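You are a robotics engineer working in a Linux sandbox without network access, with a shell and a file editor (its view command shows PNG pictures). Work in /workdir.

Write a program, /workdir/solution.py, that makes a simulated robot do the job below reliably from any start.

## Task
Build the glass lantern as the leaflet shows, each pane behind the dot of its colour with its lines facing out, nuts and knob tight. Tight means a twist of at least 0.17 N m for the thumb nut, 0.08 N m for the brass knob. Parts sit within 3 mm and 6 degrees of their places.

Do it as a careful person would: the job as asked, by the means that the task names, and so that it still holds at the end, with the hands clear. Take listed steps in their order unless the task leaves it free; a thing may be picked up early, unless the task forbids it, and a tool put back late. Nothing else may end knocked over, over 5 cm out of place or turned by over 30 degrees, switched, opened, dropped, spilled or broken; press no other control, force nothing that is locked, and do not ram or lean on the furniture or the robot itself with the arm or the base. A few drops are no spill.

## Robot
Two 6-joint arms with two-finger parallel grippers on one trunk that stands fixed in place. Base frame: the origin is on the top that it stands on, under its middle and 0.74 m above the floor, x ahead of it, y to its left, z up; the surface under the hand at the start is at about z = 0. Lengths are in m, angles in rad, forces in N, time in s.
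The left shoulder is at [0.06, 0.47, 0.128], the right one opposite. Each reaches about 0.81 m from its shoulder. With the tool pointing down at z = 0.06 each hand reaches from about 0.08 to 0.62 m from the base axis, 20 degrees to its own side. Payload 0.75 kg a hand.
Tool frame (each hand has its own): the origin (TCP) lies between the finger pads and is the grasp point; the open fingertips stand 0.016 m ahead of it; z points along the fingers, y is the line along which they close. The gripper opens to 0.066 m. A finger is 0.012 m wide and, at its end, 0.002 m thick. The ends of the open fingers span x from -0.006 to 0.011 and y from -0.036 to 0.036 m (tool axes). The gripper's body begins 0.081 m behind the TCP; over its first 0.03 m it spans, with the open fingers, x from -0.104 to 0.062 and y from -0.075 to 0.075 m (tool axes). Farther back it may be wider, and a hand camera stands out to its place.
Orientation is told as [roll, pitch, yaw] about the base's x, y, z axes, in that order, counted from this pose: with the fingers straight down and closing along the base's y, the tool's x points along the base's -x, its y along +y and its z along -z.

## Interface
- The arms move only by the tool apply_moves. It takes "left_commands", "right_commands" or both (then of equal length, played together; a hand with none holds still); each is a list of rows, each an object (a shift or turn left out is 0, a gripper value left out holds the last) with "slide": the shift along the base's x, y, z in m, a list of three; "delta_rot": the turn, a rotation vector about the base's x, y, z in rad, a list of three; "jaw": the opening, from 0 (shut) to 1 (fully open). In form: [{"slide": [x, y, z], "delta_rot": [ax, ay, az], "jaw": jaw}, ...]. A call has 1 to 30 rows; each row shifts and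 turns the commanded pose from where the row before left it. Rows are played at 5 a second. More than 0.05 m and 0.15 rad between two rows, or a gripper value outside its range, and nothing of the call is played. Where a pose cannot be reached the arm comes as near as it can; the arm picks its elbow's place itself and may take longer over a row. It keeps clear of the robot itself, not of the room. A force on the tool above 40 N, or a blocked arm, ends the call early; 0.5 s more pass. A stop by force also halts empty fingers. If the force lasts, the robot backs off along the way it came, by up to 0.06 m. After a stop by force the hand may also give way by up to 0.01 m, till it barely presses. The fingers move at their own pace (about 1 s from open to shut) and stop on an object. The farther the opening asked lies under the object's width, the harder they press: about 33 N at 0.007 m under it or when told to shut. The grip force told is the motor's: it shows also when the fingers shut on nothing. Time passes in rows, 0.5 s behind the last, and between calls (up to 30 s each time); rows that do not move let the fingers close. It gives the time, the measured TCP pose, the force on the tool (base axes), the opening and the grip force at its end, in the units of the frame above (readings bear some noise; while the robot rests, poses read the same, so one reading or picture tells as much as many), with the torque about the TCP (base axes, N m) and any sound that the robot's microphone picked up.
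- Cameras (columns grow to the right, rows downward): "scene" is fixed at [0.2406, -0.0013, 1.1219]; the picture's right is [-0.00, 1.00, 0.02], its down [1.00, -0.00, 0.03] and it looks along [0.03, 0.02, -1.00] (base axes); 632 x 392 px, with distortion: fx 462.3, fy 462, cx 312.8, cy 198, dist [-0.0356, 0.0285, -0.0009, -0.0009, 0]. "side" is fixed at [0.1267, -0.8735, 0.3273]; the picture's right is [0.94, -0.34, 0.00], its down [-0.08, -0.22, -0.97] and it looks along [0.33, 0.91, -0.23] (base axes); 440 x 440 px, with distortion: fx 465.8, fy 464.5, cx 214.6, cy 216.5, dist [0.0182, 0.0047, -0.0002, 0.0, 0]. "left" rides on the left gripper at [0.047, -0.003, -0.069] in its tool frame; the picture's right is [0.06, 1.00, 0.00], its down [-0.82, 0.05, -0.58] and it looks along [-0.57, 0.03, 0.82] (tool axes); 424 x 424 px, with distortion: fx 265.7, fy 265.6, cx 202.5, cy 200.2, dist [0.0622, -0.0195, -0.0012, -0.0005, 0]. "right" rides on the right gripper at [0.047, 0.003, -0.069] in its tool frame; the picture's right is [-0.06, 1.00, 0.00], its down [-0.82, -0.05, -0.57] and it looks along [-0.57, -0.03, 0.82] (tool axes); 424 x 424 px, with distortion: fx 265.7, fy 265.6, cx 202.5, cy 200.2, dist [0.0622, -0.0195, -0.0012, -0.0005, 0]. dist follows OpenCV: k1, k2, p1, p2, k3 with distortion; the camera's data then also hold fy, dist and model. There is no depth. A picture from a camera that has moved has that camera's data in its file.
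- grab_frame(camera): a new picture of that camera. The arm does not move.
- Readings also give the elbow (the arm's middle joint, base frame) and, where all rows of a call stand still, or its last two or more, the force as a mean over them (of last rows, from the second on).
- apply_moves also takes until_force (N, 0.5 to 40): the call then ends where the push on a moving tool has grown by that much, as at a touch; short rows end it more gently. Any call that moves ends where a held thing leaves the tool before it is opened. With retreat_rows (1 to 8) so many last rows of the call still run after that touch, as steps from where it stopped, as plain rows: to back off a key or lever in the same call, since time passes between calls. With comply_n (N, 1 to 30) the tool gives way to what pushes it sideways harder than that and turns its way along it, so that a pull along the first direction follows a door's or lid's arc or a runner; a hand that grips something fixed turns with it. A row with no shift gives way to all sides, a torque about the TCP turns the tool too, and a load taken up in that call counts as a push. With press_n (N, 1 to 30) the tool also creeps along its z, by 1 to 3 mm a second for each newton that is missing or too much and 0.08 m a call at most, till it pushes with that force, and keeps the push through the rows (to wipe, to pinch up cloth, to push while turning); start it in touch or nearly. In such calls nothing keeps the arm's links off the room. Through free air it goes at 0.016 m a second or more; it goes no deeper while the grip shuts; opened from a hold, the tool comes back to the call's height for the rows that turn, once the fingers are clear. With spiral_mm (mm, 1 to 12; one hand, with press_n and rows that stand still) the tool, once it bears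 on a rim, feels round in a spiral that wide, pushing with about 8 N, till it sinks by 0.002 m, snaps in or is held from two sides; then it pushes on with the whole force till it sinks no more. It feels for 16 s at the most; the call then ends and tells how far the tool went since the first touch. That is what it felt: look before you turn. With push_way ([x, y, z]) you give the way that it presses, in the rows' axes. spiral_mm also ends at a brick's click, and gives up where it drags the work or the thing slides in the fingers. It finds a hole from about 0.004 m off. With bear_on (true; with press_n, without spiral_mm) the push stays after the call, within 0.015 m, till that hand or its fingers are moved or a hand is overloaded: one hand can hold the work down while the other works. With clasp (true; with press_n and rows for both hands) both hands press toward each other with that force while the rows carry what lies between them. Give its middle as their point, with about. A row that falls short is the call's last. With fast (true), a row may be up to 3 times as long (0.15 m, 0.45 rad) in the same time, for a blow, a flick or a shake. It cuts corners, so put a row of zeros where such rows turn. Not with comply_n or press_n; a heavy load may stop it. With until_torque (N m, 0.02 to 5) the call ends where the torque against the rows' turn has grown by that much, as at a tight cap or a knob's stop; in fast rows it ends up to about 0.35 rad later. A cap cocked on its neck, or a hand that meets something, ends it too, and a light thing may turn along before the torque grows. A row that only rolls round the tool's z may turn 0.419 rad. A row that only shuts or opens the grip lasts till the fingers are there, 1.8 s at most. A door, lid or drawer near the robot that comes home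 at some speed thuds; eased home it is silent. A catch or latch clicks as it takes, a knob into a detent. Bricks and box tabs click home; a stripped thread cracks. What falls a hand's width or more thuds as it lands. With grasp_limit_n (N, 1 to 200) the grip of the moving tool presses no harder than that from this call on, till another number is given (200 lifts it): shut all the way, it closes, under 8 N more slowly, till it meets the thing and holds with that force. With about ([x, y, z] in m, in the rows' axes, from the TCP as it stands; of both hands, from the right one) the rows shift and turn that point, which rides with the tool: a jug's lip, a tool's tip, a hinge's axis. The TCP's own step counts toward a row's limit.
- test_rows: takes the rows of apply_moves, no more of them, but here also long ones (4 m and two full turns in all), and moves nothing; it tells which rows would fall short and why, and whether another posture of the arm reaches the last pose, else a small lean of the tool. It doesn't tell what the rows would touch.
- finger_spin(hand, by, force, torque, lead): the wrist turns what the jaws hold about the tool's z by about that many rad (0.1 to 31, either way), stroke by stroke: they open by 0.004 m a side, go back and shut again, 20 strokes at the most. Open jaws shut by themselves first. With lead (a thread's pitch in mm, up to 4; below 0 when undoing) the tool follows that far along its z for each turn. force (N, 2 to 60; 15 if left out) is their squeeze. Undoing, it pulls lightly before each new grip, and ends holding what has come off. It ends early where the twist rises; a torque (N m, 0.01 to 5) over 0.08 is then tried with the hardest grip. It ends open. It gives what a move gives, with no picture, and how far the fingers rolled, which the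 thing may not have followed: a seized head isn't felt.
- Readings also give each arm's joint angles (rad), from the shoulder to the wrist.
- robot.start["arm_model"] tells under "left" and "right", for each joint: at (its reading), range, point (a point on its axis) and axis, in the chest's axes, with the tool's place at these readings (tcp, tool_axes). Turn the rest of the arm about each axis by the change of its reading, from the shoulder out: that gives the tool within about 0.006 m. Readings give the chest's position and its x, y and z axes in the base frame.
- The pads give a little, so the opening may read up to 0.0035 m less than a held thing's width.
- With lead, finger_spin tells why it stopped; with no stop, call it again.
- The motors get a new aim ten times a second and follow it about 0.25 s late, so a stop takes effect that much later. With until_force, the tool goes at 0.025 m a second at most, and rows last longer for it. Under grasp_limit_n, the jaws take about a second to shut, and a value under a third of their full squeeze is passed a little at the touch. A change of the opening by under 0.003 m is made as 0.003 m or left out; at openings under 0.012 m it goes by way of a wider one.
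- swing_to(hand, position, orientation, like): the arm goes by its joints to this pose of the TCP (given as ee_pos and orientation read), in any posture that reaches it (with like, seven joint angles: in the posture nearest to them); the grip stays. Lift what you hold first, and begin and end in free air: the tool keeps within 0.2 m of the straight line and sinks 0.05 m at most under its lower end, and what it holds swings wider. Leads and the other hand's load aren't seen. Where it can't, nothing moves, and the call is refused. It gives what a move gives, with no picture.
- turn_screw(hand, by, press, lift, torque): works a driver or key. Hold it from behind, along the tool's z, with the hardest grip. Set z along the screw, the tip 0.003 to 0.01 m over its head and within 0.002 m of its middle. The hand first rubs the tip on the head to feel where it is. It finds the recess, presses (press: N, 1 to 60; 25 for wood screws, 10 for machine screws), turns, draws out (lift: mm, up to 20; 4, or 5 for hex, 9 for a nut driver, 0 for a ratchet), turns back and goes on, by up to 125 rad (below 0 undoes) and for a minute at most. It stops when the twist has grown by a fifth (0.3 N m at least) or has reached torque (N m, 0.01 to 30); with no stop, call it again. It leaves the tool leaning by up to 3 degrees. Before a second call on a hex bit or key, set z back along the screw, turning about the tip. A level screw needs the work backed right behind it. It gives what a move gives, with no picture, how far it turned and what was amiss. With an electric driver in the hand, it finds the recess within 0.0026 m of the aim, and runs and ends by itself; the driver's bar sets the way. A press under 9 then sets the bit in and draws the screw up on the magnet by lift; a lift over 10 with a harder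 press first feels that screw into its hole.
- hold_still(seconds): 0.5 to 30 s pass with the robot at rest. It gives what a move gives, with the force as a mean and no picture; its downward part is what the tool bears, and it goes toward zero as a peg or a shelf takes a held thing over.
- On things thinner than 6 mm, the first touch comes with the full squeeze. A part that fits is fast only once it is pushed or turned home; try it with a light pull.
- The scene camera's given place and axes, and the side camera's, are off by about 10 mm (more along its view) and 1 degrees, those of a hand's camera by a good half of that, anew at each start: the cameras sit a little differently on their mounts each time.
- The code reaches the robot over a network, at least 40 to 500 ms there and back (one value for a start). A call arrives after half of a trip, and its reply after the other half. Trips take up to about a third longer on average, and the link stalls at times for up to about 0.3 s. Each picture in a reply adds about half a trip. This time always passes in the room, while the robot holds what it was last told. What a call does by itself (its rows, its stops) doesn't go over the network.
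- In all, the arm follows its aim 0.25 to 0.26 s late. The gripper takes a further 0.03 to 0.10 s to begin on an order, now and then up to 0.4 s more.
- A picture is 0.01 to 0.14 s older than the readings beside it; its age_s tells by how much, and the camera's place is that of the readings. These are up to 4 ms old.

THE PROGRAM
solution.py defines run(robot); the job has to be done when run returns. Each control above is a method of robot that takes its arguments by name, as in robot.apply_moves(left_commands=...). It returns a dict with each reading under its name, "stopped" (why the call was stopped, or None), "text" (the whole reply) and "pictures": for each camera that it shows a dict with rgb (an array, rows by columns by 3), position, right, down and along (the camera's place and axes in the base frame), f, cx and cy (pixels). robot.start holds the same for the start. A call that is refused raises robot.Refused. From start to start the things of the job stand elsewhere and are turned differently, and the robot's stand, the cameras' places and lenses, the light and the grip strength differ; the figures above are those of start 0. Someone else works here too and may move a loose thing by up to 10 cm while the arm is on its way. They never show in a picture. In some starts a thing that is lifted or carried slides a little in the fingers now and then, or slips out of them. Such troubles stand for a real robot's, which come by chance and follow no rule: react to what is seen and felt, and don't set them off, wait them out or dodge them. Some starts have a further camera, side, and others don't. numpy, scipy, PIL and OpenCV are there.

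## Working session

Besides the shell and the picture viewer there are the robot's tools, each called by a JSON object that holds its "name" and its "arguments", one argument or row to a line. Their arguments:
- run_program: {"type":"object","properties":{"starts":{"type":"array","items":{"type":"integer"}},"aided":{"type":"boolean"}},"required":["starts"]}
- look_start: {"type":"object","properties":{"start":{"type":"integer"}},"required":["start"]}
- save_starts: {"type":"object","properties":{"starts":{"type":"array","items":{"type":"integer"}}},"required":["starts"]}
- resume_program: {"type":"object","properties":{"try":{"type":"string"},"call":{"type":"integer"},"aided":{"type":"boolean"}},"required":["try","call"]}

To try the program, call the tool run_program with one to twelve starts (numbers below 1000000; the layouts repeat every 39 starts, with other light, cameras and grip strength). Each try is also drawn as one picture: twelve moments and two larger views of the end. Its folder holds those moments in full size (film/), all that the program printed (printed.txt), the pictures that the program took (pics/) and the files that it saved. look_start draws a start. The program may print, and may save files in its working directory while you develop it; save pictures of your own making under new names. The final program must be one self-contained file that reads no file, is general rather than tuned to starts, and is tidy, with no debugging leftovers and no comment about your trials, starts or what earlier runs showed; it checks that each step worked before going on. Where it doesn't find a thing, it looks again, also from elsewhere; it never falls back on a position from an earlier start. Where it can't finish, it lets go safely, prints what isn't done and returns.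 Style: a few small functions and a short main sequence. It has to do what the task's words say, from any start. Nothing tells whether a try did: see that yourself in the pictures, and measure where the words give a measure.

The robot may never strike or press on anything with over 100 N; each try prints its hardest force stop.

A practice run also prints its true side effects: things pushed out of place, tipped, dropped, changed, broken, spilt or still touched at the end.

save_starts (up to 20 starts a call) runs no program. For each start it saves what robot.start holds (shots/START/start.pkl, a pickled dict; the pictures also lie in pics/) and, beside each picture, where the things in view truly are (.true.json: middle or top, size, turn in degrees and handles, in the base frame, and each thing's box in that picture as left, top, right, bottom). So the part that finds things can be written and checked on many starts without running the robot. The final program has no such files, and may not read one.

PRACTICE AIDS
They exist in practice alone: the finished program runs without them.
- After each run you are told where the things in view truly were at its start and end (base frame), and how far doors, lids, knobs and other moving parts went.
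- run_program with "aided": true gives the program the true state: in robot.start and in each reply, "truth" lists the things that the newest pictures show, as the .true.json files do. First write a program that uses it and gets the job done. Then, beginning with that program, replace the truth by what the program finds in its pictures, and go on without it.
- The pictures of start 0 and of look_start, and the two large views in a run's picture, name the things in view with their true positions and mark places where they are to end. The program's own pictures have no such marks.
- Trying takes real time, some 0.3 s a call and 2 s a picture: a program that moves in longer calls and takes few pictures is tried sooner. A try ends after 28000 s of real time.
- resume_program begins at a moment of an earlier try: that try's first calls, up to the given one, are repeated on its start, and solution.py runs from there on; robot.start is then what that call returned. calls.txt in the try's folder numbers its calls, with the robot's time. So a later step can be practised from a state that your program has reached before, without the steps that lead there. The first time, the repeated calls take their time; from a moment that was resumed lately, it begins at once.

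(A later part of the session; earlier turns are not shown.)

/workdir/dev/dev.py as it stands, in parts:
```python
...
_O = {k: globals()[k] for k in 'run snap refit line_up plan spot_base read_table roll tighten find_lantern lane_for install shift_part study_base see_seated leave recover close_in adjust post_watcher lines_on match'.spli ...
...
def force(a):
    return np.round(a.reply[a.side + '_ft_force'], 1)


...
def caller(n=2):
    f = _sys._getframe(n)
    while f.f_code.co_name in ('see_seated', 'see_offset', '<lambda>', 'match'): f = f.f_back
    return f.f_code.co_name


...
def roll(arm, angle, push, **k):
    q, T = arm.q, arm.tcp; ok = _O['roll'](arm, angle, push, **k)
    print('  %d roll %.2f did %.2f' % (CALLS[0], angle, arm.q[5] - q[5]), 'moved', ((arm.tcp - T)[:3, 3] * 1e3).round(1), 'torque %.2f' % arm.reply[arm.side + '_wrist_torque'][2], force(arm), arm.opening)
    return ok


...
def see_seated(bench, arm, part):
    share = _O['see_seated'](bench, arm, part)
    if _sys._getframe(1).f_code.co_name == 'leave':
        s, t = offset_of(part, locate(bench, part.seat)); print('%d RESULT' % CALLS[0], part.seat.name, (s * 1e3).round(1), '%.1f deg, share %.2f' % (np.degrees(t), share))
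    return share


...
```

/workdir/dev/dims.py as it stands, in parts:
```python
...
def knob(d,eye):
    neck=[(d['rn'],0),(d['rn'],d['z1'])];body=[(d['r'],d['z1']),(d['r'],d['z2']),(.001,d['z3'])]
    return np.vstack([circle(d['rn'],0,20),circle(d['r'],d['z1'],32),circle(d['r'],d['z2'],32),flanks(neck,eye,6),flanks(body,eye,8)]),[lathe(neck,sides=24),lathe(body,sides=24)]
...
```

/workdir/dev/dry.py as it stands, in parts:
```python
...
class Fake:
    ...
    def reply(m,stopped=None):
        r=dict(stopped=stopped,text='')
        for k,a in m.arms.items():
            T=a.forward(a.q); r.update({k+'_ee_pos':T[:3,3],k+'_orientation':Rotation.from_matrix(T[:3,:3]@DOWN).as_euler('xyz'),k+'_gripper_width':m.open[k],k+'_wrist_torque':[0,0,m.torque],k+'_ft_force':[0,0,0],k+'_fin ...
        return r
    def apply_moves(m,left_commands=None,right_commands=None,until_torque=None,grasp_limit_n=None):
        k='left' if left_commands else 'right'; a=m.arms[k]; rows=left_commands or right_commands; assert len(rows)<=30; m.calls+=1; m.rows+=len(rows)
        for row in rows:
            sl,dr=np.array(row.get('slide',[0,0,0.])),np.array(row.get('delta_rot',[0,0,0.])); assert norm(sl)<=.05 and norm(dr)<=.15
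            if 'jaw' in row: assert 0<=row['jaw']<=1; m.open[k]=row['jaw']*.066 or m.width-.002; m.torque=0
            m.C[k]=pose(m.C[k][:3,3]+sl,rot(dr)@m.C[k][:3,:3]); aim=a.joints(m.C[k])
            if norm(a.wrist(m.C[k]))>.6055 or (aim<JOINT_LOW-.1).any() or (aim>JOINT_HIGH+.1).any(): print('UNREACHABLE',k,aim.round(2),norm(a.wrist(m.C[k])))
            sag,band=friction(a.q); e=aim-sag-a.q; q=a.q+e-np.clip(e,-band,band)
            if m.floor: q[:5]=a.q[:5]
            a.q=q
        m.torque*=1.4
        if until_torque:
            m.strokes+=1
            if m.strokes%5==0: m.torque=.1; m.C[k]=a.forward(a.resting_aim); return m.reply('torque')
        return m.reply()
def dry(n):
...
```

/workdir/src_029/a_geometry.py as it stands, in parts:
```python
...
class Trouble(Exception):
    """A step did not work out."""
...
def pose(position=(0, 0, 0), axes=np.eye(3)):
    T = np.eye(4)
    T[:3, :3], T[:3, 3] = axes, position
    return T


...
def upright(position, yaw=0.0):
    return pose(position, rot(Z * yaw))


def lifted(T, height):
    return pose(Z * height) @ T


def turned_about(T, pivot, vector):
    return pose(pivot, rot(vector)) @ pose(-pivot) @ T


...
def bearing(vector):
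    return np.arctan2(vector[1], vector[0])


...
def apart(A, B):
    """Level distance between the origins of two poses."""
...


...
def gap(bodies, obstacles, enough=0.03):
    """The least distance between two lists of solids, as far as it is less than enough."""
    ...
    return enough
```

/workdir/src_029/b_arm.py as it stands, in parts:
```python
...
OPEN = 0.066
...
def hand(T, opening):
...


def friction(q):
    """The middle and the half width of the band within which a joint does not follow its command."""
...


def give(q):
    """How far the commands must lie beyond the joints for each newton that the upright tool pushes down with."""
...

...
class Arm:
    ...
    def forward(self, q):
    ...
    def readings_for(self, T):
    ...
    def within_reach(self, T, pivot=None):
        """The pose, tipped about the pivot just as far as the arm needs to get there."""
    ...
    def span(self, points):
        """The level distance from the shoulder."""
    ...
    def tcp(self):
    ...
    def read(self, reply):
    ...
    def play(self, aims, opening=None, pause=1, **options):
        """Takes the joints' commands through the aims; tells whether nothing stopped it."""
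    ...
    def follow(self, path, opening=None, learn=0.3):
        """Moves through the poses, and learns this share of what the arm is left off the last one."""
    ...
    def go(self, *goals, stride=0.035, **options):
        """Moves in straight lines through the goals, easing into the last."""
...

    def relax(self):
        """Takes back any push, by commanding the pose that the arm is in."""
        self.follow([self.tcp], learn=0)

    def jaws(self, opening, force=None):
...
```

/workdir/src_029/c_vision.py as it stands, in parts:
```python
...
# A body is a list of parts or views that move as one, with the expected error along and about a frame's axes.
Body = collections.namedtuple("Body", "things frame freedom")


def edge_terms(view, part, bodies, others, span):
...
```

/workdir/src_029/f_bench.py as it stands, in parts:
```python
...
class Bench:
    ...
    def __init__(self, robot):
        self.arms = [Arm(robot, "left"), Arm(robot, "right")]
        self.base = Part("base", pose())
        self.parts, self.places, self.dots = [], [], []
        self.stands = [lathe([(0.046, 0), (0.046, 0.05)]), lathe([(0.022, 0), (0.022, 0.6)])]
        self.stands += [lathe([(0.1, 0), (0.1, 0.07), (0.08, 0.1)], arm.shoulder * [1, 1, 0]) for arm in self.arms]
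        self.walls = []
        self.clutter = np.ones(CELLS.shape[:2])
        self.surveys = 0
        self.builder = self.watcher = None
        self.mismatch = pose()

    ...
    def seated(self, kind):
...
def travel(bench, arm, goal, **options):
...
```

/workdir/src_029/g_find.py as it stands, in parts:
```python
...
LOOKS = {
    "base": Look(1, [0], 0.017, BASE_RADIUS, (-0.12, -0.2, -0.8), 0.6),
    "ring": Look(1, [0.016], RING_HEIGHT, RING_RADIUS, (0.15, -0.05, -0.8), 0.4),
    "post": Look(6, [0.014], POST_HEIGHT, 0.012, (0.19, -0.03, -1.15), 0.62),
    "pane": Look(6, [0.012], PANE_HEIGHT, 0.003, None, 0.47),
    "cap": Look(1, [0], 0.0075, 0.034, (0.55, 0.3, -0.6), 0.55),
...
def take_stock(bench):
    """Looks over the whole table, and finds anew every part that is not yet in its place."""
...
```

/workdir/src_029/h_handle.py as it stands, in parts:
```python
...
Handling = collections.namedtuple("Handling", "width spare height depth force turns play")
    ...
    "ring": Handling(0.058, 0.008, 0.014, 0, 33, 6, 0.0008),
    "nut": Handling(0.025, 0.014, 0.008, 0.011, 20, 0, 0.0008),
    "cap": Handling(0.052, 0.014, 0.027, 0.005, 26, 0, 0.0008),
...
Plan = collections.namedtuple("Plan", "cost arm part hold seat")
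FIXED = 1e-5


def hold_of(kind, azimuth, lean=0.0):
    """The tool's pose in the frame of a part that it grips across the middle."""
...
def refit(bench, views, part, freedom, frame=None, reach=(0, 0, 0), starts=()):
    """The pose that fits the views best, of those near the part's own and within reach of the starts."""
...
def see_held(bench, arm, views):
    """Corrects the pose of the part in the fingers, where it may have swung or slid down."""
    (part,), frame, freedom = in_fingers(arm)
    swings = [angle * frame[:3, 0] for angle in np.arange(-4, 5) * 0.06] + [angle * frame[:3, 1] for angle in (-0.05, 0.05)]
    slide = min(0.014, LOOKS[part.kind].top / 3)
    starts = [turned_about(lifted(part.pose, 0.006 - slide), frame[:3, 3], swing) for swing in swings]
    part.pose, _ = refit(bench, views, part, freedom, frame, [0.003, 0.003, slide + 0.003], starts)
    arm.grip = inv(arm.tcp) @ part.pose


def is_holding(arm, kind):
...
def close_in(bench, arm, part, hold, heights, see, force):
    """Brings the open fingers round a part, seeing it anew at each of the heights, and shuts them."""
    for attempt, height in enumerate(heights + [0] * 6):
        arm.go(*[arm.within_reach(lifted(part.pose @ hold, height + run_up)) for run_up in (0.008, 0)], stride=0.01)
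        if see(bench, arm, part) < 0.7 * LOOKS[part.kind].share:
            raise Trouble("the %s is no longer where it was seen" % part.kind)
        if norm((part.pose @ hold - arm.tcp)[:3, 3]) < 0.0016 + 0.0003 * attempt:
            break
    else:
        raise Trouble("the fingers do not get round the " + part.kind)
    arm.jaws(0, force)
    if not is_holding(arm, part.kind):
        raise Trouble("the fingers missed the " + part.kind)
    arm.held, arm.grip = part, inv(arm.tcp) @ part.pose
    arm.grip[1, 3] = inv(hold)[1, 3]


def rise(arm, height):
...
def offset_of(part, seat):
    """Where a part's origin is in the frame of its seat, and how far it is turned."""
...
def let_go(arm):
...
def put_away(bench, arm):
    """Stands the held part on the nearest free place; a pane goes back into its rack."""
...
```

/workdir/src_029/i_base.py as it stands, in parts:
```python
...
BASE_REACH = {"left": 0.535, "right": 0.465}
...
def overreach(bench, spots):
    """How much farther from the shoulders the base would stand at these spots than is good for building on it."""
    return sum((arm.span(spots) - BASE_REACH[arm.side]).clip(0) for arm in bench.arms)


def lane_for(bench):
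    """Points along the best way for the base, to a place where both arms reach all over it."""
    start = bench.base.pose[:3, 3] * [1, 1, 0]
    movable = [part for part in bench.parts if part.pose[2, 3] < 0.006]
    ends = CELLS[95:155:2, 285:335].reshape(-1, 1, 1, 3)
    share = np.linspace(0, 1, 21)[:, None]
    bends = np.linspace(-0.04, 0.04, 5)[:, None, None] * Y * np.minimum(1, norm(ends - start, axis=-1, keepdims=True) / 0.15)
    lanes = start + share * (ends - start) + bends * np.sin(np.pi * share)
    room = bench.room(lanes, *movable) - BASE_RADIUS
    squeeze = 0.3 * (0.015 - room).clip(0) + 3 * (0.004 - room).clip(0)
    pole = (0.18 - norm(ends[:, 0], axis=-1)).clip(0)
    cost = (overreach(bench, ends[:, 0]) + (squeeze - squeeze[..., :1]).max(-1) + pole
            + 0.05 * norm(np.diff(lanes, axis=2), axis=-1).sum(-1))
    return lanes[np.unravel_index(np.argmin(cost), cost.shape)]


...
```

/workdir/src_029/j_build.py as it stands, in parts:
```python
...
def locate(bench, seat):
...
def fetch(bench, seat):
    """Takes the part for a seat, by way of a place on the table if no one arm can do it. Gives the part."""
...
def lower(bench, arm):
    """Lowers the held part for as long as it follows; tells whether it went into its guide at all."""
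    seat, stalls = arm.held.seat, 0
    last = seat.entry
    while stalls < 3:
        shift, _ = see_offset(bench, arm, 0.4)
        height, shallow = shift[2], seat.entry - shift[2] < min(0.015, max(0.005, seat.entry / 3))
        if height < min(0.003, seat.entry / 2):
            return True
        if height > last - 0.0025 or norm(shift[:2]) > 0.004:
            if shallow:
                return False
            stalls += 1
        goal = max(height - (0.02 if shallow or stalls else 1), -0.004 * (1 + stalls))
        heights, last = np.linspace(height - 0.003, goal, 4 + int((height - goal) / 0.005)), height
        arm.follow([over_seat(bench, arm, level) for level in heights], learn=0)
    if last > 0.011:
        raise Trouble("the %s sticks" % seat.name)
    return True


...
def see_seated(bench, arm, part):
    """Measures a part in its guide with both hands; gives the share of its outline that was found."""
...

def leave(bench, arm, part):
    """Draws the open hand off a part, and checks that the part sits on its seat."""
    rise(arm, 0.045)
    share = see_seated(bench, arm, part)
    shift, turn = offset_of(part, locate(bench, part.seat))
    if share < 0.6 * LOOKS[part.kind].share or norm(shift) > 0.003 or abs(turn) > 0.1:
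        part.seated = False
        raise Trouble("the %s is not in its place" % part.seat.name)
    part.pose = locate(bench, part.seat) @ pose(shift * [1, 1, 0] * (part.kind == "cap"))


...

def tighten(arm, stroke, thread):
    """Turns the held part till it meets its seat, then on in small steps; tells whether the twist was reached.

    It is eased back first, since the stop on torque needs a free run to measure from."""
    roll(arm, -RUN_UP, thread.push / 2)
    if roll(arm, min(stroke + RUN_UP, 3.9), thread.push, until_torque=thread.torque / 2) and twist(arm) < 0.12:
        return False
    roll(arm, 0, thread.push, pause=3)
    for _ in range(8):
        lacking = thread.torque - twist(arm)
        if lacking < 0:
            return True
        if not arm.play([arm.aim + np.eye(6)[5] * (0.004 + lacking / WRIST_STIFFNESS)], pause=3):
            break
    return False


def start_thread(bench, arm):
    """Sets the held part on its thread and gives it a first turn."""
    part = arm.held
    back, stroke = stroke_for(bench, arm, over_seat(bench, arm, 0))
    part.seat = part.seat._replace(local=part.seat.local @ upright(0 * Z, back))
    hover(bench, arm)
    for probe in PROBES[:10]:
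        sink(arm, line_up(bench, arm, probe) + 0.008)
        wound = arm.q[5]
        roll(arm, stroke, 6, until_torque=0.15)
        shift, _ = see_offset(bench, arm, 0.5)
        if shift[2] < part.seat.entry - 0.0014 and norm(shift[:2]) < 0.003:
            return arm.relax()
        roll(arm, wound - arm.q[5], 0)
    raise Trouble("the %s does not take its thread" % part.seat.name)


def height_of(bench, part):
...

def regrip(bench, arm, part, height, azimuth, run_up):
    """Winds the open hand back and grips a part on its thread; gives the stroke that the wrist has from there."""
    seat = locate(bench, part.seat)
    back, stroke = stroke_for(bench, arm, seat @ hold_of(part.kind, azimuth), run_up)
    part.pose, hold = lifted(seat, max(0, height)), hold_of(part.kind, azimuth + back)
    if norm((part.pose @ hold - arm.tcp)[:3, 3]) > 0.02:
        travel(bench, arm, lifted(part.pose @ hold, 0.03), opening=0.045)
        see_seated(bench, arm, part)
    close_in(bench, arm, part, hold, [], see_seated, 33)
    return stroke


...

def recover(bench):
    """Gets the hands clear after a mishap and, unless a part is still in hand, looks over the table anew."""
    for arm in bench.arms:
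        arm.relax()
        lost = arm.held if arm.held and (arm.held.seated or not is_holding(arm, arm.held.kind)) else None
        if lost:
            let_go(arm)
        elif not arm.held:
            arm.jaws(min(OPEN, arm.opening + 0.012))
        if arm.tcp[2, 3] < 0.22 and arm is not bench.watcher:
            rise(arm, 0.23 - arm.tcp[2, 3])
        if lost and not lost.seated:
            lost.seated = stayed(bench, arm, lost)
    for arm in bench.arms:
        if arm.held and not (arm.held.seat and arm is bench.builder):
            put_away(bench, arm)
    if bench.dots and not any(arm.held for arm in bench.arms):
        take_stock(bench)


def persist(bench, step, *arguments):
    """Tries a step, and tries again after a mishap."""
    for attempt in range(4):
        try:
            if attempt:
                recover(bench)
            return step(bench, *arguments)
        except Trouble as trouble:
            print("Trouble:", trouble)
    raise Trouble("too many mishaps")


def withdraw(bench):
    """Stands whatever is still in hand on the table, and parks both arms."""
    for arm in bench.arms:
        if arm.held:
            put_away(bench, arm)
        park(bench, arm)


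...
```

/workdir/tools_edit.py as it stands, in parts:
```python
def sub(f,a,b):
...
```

```bash
cd /workdir; cat > tmp/e.py <<'E'
from tools_edit import sub
sub('b_arm.py','''    def relax(self):
        """Takes back any push, by commanding the pose that the arm is in."""
        self.follow([self.tcp], learn=0)
''','''    def alight(self, T):
        """Comes down on a pose from above, the last of the way by what the readings show to be left."""
        self.go(*[self.within_reach(lifted(T, height)) for height in (0.01, 0.0025)], stride=0.01)
        for _ in range(5):
            if (self.tcp - T)[2, 3] < 0.0009 or not self.play([self.aim + 0.8 * (self.readings_for(T) - self.q)]):
                break

    def relax(self):
        """Takes back any push, by commanding the pose that the arm is in."""
        self.play([self.q + friction(self.q)[0]])
''')
sub('h_handle.py','''    for attempt, height in enumerate(heights + [0] * 6):
        arm.go(*[arm.within_reach(lifted(part.pose @ hold, height + run_up)) for run_up in (0.008, 0)], stride=0.01)
''','''    for attempt, height in enumerate(heights + [0] * 7):
        arm.alight(arm.within_reach(lifted(part.pose @ hold, height)))
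''')
sub('h_handle.py','"nut": Handling(0.025, 0.014, 0.008, 0.011, 20, 0, 0.0008)','"nut": Handling(0.025, 0.014, 0.008, 0.0125, 20, 0, 0.0008)')
sub('h_handle.py','''    swings = [angle * frame[:3, 0] for angle in np.arange(-4, 5) * 0.06] + [angle * frame[:3, 1] for angle in (-0.05, 0.05)]
    slide = min(0.014, LOOKS[part.kind].top / 3)
    starts = [turned_about(lifted(part.pose, 0.006 - slide), frame[:3, 3], swing) for swing in swings]
    part.pose, _ = refit(bench, views, part, freedom, frame, [0.003, 0.003, slide + 0.003], starts)
''','''    swings = [angle * frame[:3, 0] for angle in np.arange(-6, 7) * 0.04]
    swings += [angle * frame[:3, 1] for angle in (-0.05, 0.05) if part.kind == "ring"]
    slide = min(0.014, LOOKS[part.kind].top / 3)
    starts = [turned_about(lifted(part.pose, 0.006 - slide), frame[:3, 3], swing) for swing in swings]
    part.pose, _ = refit(bench, views, part, freedom, frame, [0, 0, slide + 0.003], starts)
''')
sub('h_handle.py','FIXED = 1e-5\n','')
sub('c_vision.py','''Body = collections.namedtuple("Body", "things frame freedom")
''','''Body = collections.namedtuple("Body", "things frame freedom")
FIXED = 1e-5
''')
sub('i_base.py','''    """How much farther from the shoulders the base would stand at these spots than is good for building on it."""
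    return sum((arm.span(spots) - BASE_REACH[arm.side]).clip(0) for arm in bench.arms)
''','''    """How much too far from the shoulders, or too near the camera's pole, the base would stand at these spots."""
    return sum((arm.span(spots) - BASE_REACH[arm.side]).clip(0) for arm in bench.arms) + (0.195 - norm(spots, axis=-1)).clip(0)
''')
sub('i_base.py','''    pole = (0.18 - norm(ends[:, 0], axis=-1)).clip(0)
    cost = (overreach(bench, ends[:, 0]) + (squeeze - squeeze[..., :1]).max(-1) + pole
            + 0.05 * norm(np.diff(lanes, axis=2), axis=-1).sum(-1))
''','''    length = norm(np.diff(lanes, axis=2), axis=-1).sum(-1)
    cost = overreach(bench, ends[:, 0]) + (squeeze - squeeze[..., :1]).max(-1) + 0.05 * length
''')
sub('j_build.py','''        if height < min(0.003, seat.entry / 2):
            return True
        if height > last - 0.0025 or norm(shift[:2]) > 0.004:
''','''        if norm(shift[:2]) > 0.0045:
            rise(arm, seat.entry + 0.004 - height)
            return False
        if height < min(0.003, seat.entry / 2):
            return True
        if height > last - 0.002:
''')
s=open('src/j_build.py').read()
a=s.index('def leave('); b=s.index('def start_thread(')
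s=s[:a]+'''def is_seated(bench, arm, part):
    """Whether a part is seen in its guide."""
    return see_seated(bench, arm, part) > 0.9 * LOOKS[part.kind].share


def leave(bench, arm, part):
    """Draws the open hand off a part, and checks that the part sits on its seat."""
    rise(arm, 0.045)
    part.seated = is_seated(bench, arm, part)
    shift, turn = offset_of(part, locate(bench, part.seat))
    if not part.seated or norm(shift) > 0.003 or abs(turn) > 0.1:
        raise Trouble("the %s is not in its place" % part.seat.name)
    part.pose = locate(bench, part.seat) @ pose(shift * [1, 1, 0] * (part.kind == "cap"))


# ---------------------------------------------------------------- screwing

# The twists are the wrist's readings, so they allow for its friction; the push keeps the cap from turning with the knob.
Thread = collections.namedtuple("Thread", "enough plenty push")
THREADS = {"nut": Thread(0.3, 0.36, 0), "knob": Thread(0.19, 0.23, 11)}
PITCH, FLAT, ACROSS_FLATS = 0.001, np.pi / 4, 0.0233


def stroke_for(bench, arm, T):
    """The turn about the upright, by whole flats of a nut, that winds the wrist back from a pose, and the stroke from there."""
    angles = np.linspace(-2.78, 2.78, 38) - arm.readings_for(T)[5]
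    free = [gap(hand(T @ upright(0 * Z, angle), 0.04), bench.fixtures) > 0.012 for angle in angles]
    runs = [[angle for angle, _ in run] for clear, run in itertools.groupby(zip(angles, free), lambda x: x[1]) if clear]
    longest = max(runs, key=len, default=[0])
    back = FLAT * np.floor(-longest[0] / FLAT)
    if longest[-1] + back < 0.3:
        raise Trouble("the hand has no room to turn")
    return back, longest[-1] + back


def turn_wrist(arm, aim, angle, **options):
    """Turns the wrist alone, clockwise, on from the joints' commands in aim."""
    aims = np.tile(aim, (2 + int(abs(angle) / 0.14), 1))
    aims[:, 5] += np.linspace(0, angle, len(aims))
    arm.play(aims, **options)
    if not is_holding(arm, arm.held.kind):
        raise Trouble("the %s has slipped from the fingers" % arm.held.kind)


def roll(arm, angle, push, **options):
    """Turns the wrist while the arm pushes down so many newtons."""
    turn_wrist(arm, arm.q + friction(arm.q)[0] + push * give(arm.q), angle, **options)


def tighten(arm, stroke, thread):
    """Turns the held part on in short steps, till the twist is there or the fingers slip; tells whether it is tight."""
    roll(arm, 0, thread.push)
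    start, end, twist, peak = arm.tcp, arm.q[5] + stroke, 0, 0
    while arm.q[5] < end - 0.15 and norm((arm.tcp - start)[:3, 3]) < 0.0055:
        turn_wrist(arm, arm.aim, 0.1 if twist > 0.12 else 0.2, pause=2)
        twist = arm.reply[arm.side + "_wrist_torque"][2]
        peak = max(peak, twist)
        if peak > thread.plenty or peak > max(thread.enough, twist + 0.05):
            break
    return peak > thread.enough


'''+s[b:]
a=s.index('def regrip('); b=s.index('def persist(')
s=s[:a]+'''def regrip(bench, arm, part, height, on_corners):
    """Winds the open hand back and grips a part on its thread; gives the stroke that the wrist has from there."""
    seat = locate(bench, part.seat)
    azimuth = bearing(-(inv(seat) @ arm.tcp)[:3, 0]) + on_corners * FLAT / 2
    back, stroke = stroke_for(bench, arm, seat @ hold_of(part.kind, azimuth))
    part.pose, hold = lifted(seat, max(0, height)), hold_of(part.kind, azimuth + back)
    if norm((part.pose @ hold - arm.tcp)[:3, 3]) > 0.02:
        travel(bench, arm, lifted(part.pose @ hold, 0.03), opening=0.045)
        see_seated(bench, arm, part)
    close_in(bench, arm, part, hold, [], see_seated, 33)
    return stroke


def fasten(bench, arm, part):
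    """Turns a part down its thread, stroke by stroke, till it is tight."""
    thread, height, on_corners, tight = THREADS[part.kind], height_of(bench, part), False, False
    total = idle = 0
    while not tight:
        if total > 90 or idle > 25:
            raise Trouble("the %s does not get tight" % part.seat.name)
        stroke = regrip(bench, arm, part, height, on_corners)
        height, wound = (height + 2 * height_of(bench, part)) / 3, arm.q[5]
        if height < 0.0021:
            tight = tighten(arm, stroke, thread._replace(push=thread.push * (1 + idle / 20)))
        else:
            roll(arm, stroke, 3, until_torque=0.15)
        turned, on_corners = arm.q[5] - wound, arm.opening > ACROSS_FLATS
        arm.relax()
        let_go(arm)
        total, idle = total + max(1, turned), idle + max(1, turned) * (height < 0.0006)
        height -= PITCH * turned / (2 * np.pi)


# ---------------------------------------------------------------- the job

def install(bench, seat):
    """Brings a part to its seat and checks it there; takes up the work where an earlier attempt left it."""
    part = next((part for part in bench.seated(seat.kind) if part.seat.name == seat.name), None)
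    bench.workpiece = part = part or bench.builder.held or fetch(bench, seat)
    if not part.seated:
        (start_thread if seat.kind in THREADS else insert)(bench, bench.builder)
        let_go(bench.builder)
        part.seated = True
    if seat.kind in THREADS:
        fasten(bench, bench.builder, part)
    leave(bench, bench.builder, part)
    bench.workpiece = None


def free_hands(bench):
    """Opens each hand, unless it carries a part, and raises it."""
    for arm in bench.arms:
        arm.relax()
        if arm.held and (arm.held.seated or not is_holding(arm, arm.held.kind)):
            let_go(arm)
        elif not arm.held:
            arm.jaws(min(OPEN, arm.opening + 0.012))
    for arm in bench.arms:
        if arm.tcp[2, 3] < 0.22 and arm is not bench.watcher:
            rise(arm, 0.23 - arm.tcp[2, 3])


def stayed(bench, arm, part):
    """Whether a part that has left the fingers at its guide is seen in it, on a second look."""
    if apart(part.pose, locate(bench, part.seat)) > 0.01:
        return False
    travel(bench, arm, arm.within_reach(lifted(locate(bench, part.seat), 0.045) @ inv(arm.grip)), opening=0.045)
    part.seated = is_seated(bench, arm, part)
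    return part.seated


def recover(bench, attempt):
    """Sorts things out after a mishap; unless the part is still in hand or in its guide, looks over the table anew."""
    part, bench.workpiece = bench.workpiece, None
    free_hands(bench)
    if part and attempt % 2 and (bench.builder.held or stayed(bench, bench.builder, part)):
        return
    for arm in bench.arms:
        if arm.held:
            put_away(bench, arm)
    if bench.dots:
        take_stock(bench)


'''+s[b:]
open('src/j_build.py','w').write(s)
sub('j_build.py','''    for attempt in range(4):
        try:
            if attempt:
                recover(bench)''','''    for attempt in range(6):
        try:
            if attempt:
                recover(bench, attempt)''')
sub('j_build.py','''    """Stands whatever is still in hand on the table, and parks both arms."""
    for arm in bench.arms:
''','''    """Stands whatever is still in hand on the table, and parks both arms."""
    free_hands(bench)
    for arm in bench.arms:
''')
sub('f_bench.py','        self.builder = self.watcher = None\n','        self.builder, self.watcher, self.workpiece = self.arms[0], None, None\n')
E
./py tmp/e.py; cat tools_edit.py; python3 - <<'E'
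s=open('/workdir/dev/dev.py').read()
s=s.replace('''def tighten(arm, stroke, thread):
    c = CALLS[0]; ok = _O['tighten'](arm, stroke, thread)
    print('  %d TIGHT' % CALLS[0], ok, 'push %.0f' % thread.push, 'torques', *['%.2f' % q[arm.side + '_wrist_torque'][2] for n, _, _, q in REPLIES[c:]], force(arm))
    return ok
''','''def tighten(arm, stroke, thread):
    c, T, q0, ok = CALLS[0], arm.tcp, arm.q[5], None
    try: ok = _O['tighten'](arm, stroke, thread); return ok
    finally: print('  %d TIGHT' % CALLS[0], ok, 'push %.0f did %.2f/%.2f' % (thread.push, arm.q[5] - q0, stroke), 'moved', *((arm.tcp - T)[:3, 3] * 1e3).round(1), 'w %.1f' % (arm.opening * 1e3), 'M', *['%.0f' % (100 * q[arm.side + '_wrist_torque'][2]) for n, _, _, q in REPLIES[c + 1:]])
''').replace("def recover(bench):\n    print('%d RECOVER' % CALLS[0]); _O['recover'](bench)","def recover(bench, *a):\n    print('%d RECOVER' % CALLS[0]); _O['recover'](bench, *a)").replace("if _sys._getframe(1).f_code.co_name == 'leave':","if _sys._getframe(2).f_code.co_name == 'leave':").replace("('see_seated', 'see_offset',","('see_seated', 'is_seated', 'see_offset',").replace("    print('  %d roll %.2f did","    if angle: print('  %d roll %.2f did")
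open('/workdir/dev/dev.py','w').write(s)
s=open('/workdir/dev/dry.py').read()
s=s.replace('''        m.torque*=1.4
        if until_torque:
            m.strokes+=1
            if m.strokes%5==0: m.torque=.1; m.C[k]=a.forward(a.resting_aim); return m.reply('torque')
''','''        if m.floor and len(rows)<7: m.torque+=.03
''')
open('/workdir/dev/dry.py','w').write(s)
E
./build.sh dev/hooks.py dev/dev.py; ./py tmp/dry.py 2 19; grep -c . tmp/dry2.txt; grep -E "TIGHT|LANE" tmp/dry19.txt | head
```

```text
def sub(f,a,b):
    f='/workdir/src/'+f if '/' not in f else f
    s=open(f).read(); assert s.count(a)==1,(f,a,s.count(a)); open(f,'w').write(s.replace(a,b))
2102 solution.py
2 | 16s | missing {} | 0 SHIFTED nut [0.231 0.203] [0.11  0.068] | 0 SHIFTED nut [0.221 0.267] [0.11  0.068] | calls 960 rows 5957
19 | 17s | missing {} | 0 SHIFTED nut [0.194 0.284] [0.35  0.004] | 0 SHIFTED knob [ 0.63  -0.378] [ 0.558 -0.38 ] | calls 939 rows 5757
165
0 LANE [ 0.177 -0.019] [ 0.187 -0.022] [ 0.196 -0.026] over 0.018 -> 0.000 room 0.036
0 LANE [ 0.196 -0.026] [ 0.196 -0.026] [ 0.196 -0.026] over 0.000 -> 0.000 room 0.046
  0 TIGHT True push 0 did 1.50/5.50 moved -0.0 0.0 -0.0 w 23.0 M
  0 TIGHT True push 0 did 1.50/3.93 moved 0.0 -0.0 0.0 w 23.0 M
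  0 TIGHT True push 0 did 1.50/5.50 moved 0.0 -0.0 0.0 w 23.0 M
  0 TIGHT True push 11 did 1.10/5.50 moved 0.0 0.0 -0.0 w 23.0 M
```

```bash
cd /workdir; sed -i 's/roll(arm, stroke, 3, until_torque=0.15)/roll(arm, stroke, 4, until_torque=0.15)/' src/j_build.py; ./build.sh dev/hooks.py dev/dev.py; cp -r src src_030; rm -f runs/02[0-7]_start*/log.pkl; df -h /workdir | tail -1
```

```text
2102 solution.py
/dev/vda        252G  9.2G   73G  12% /
```

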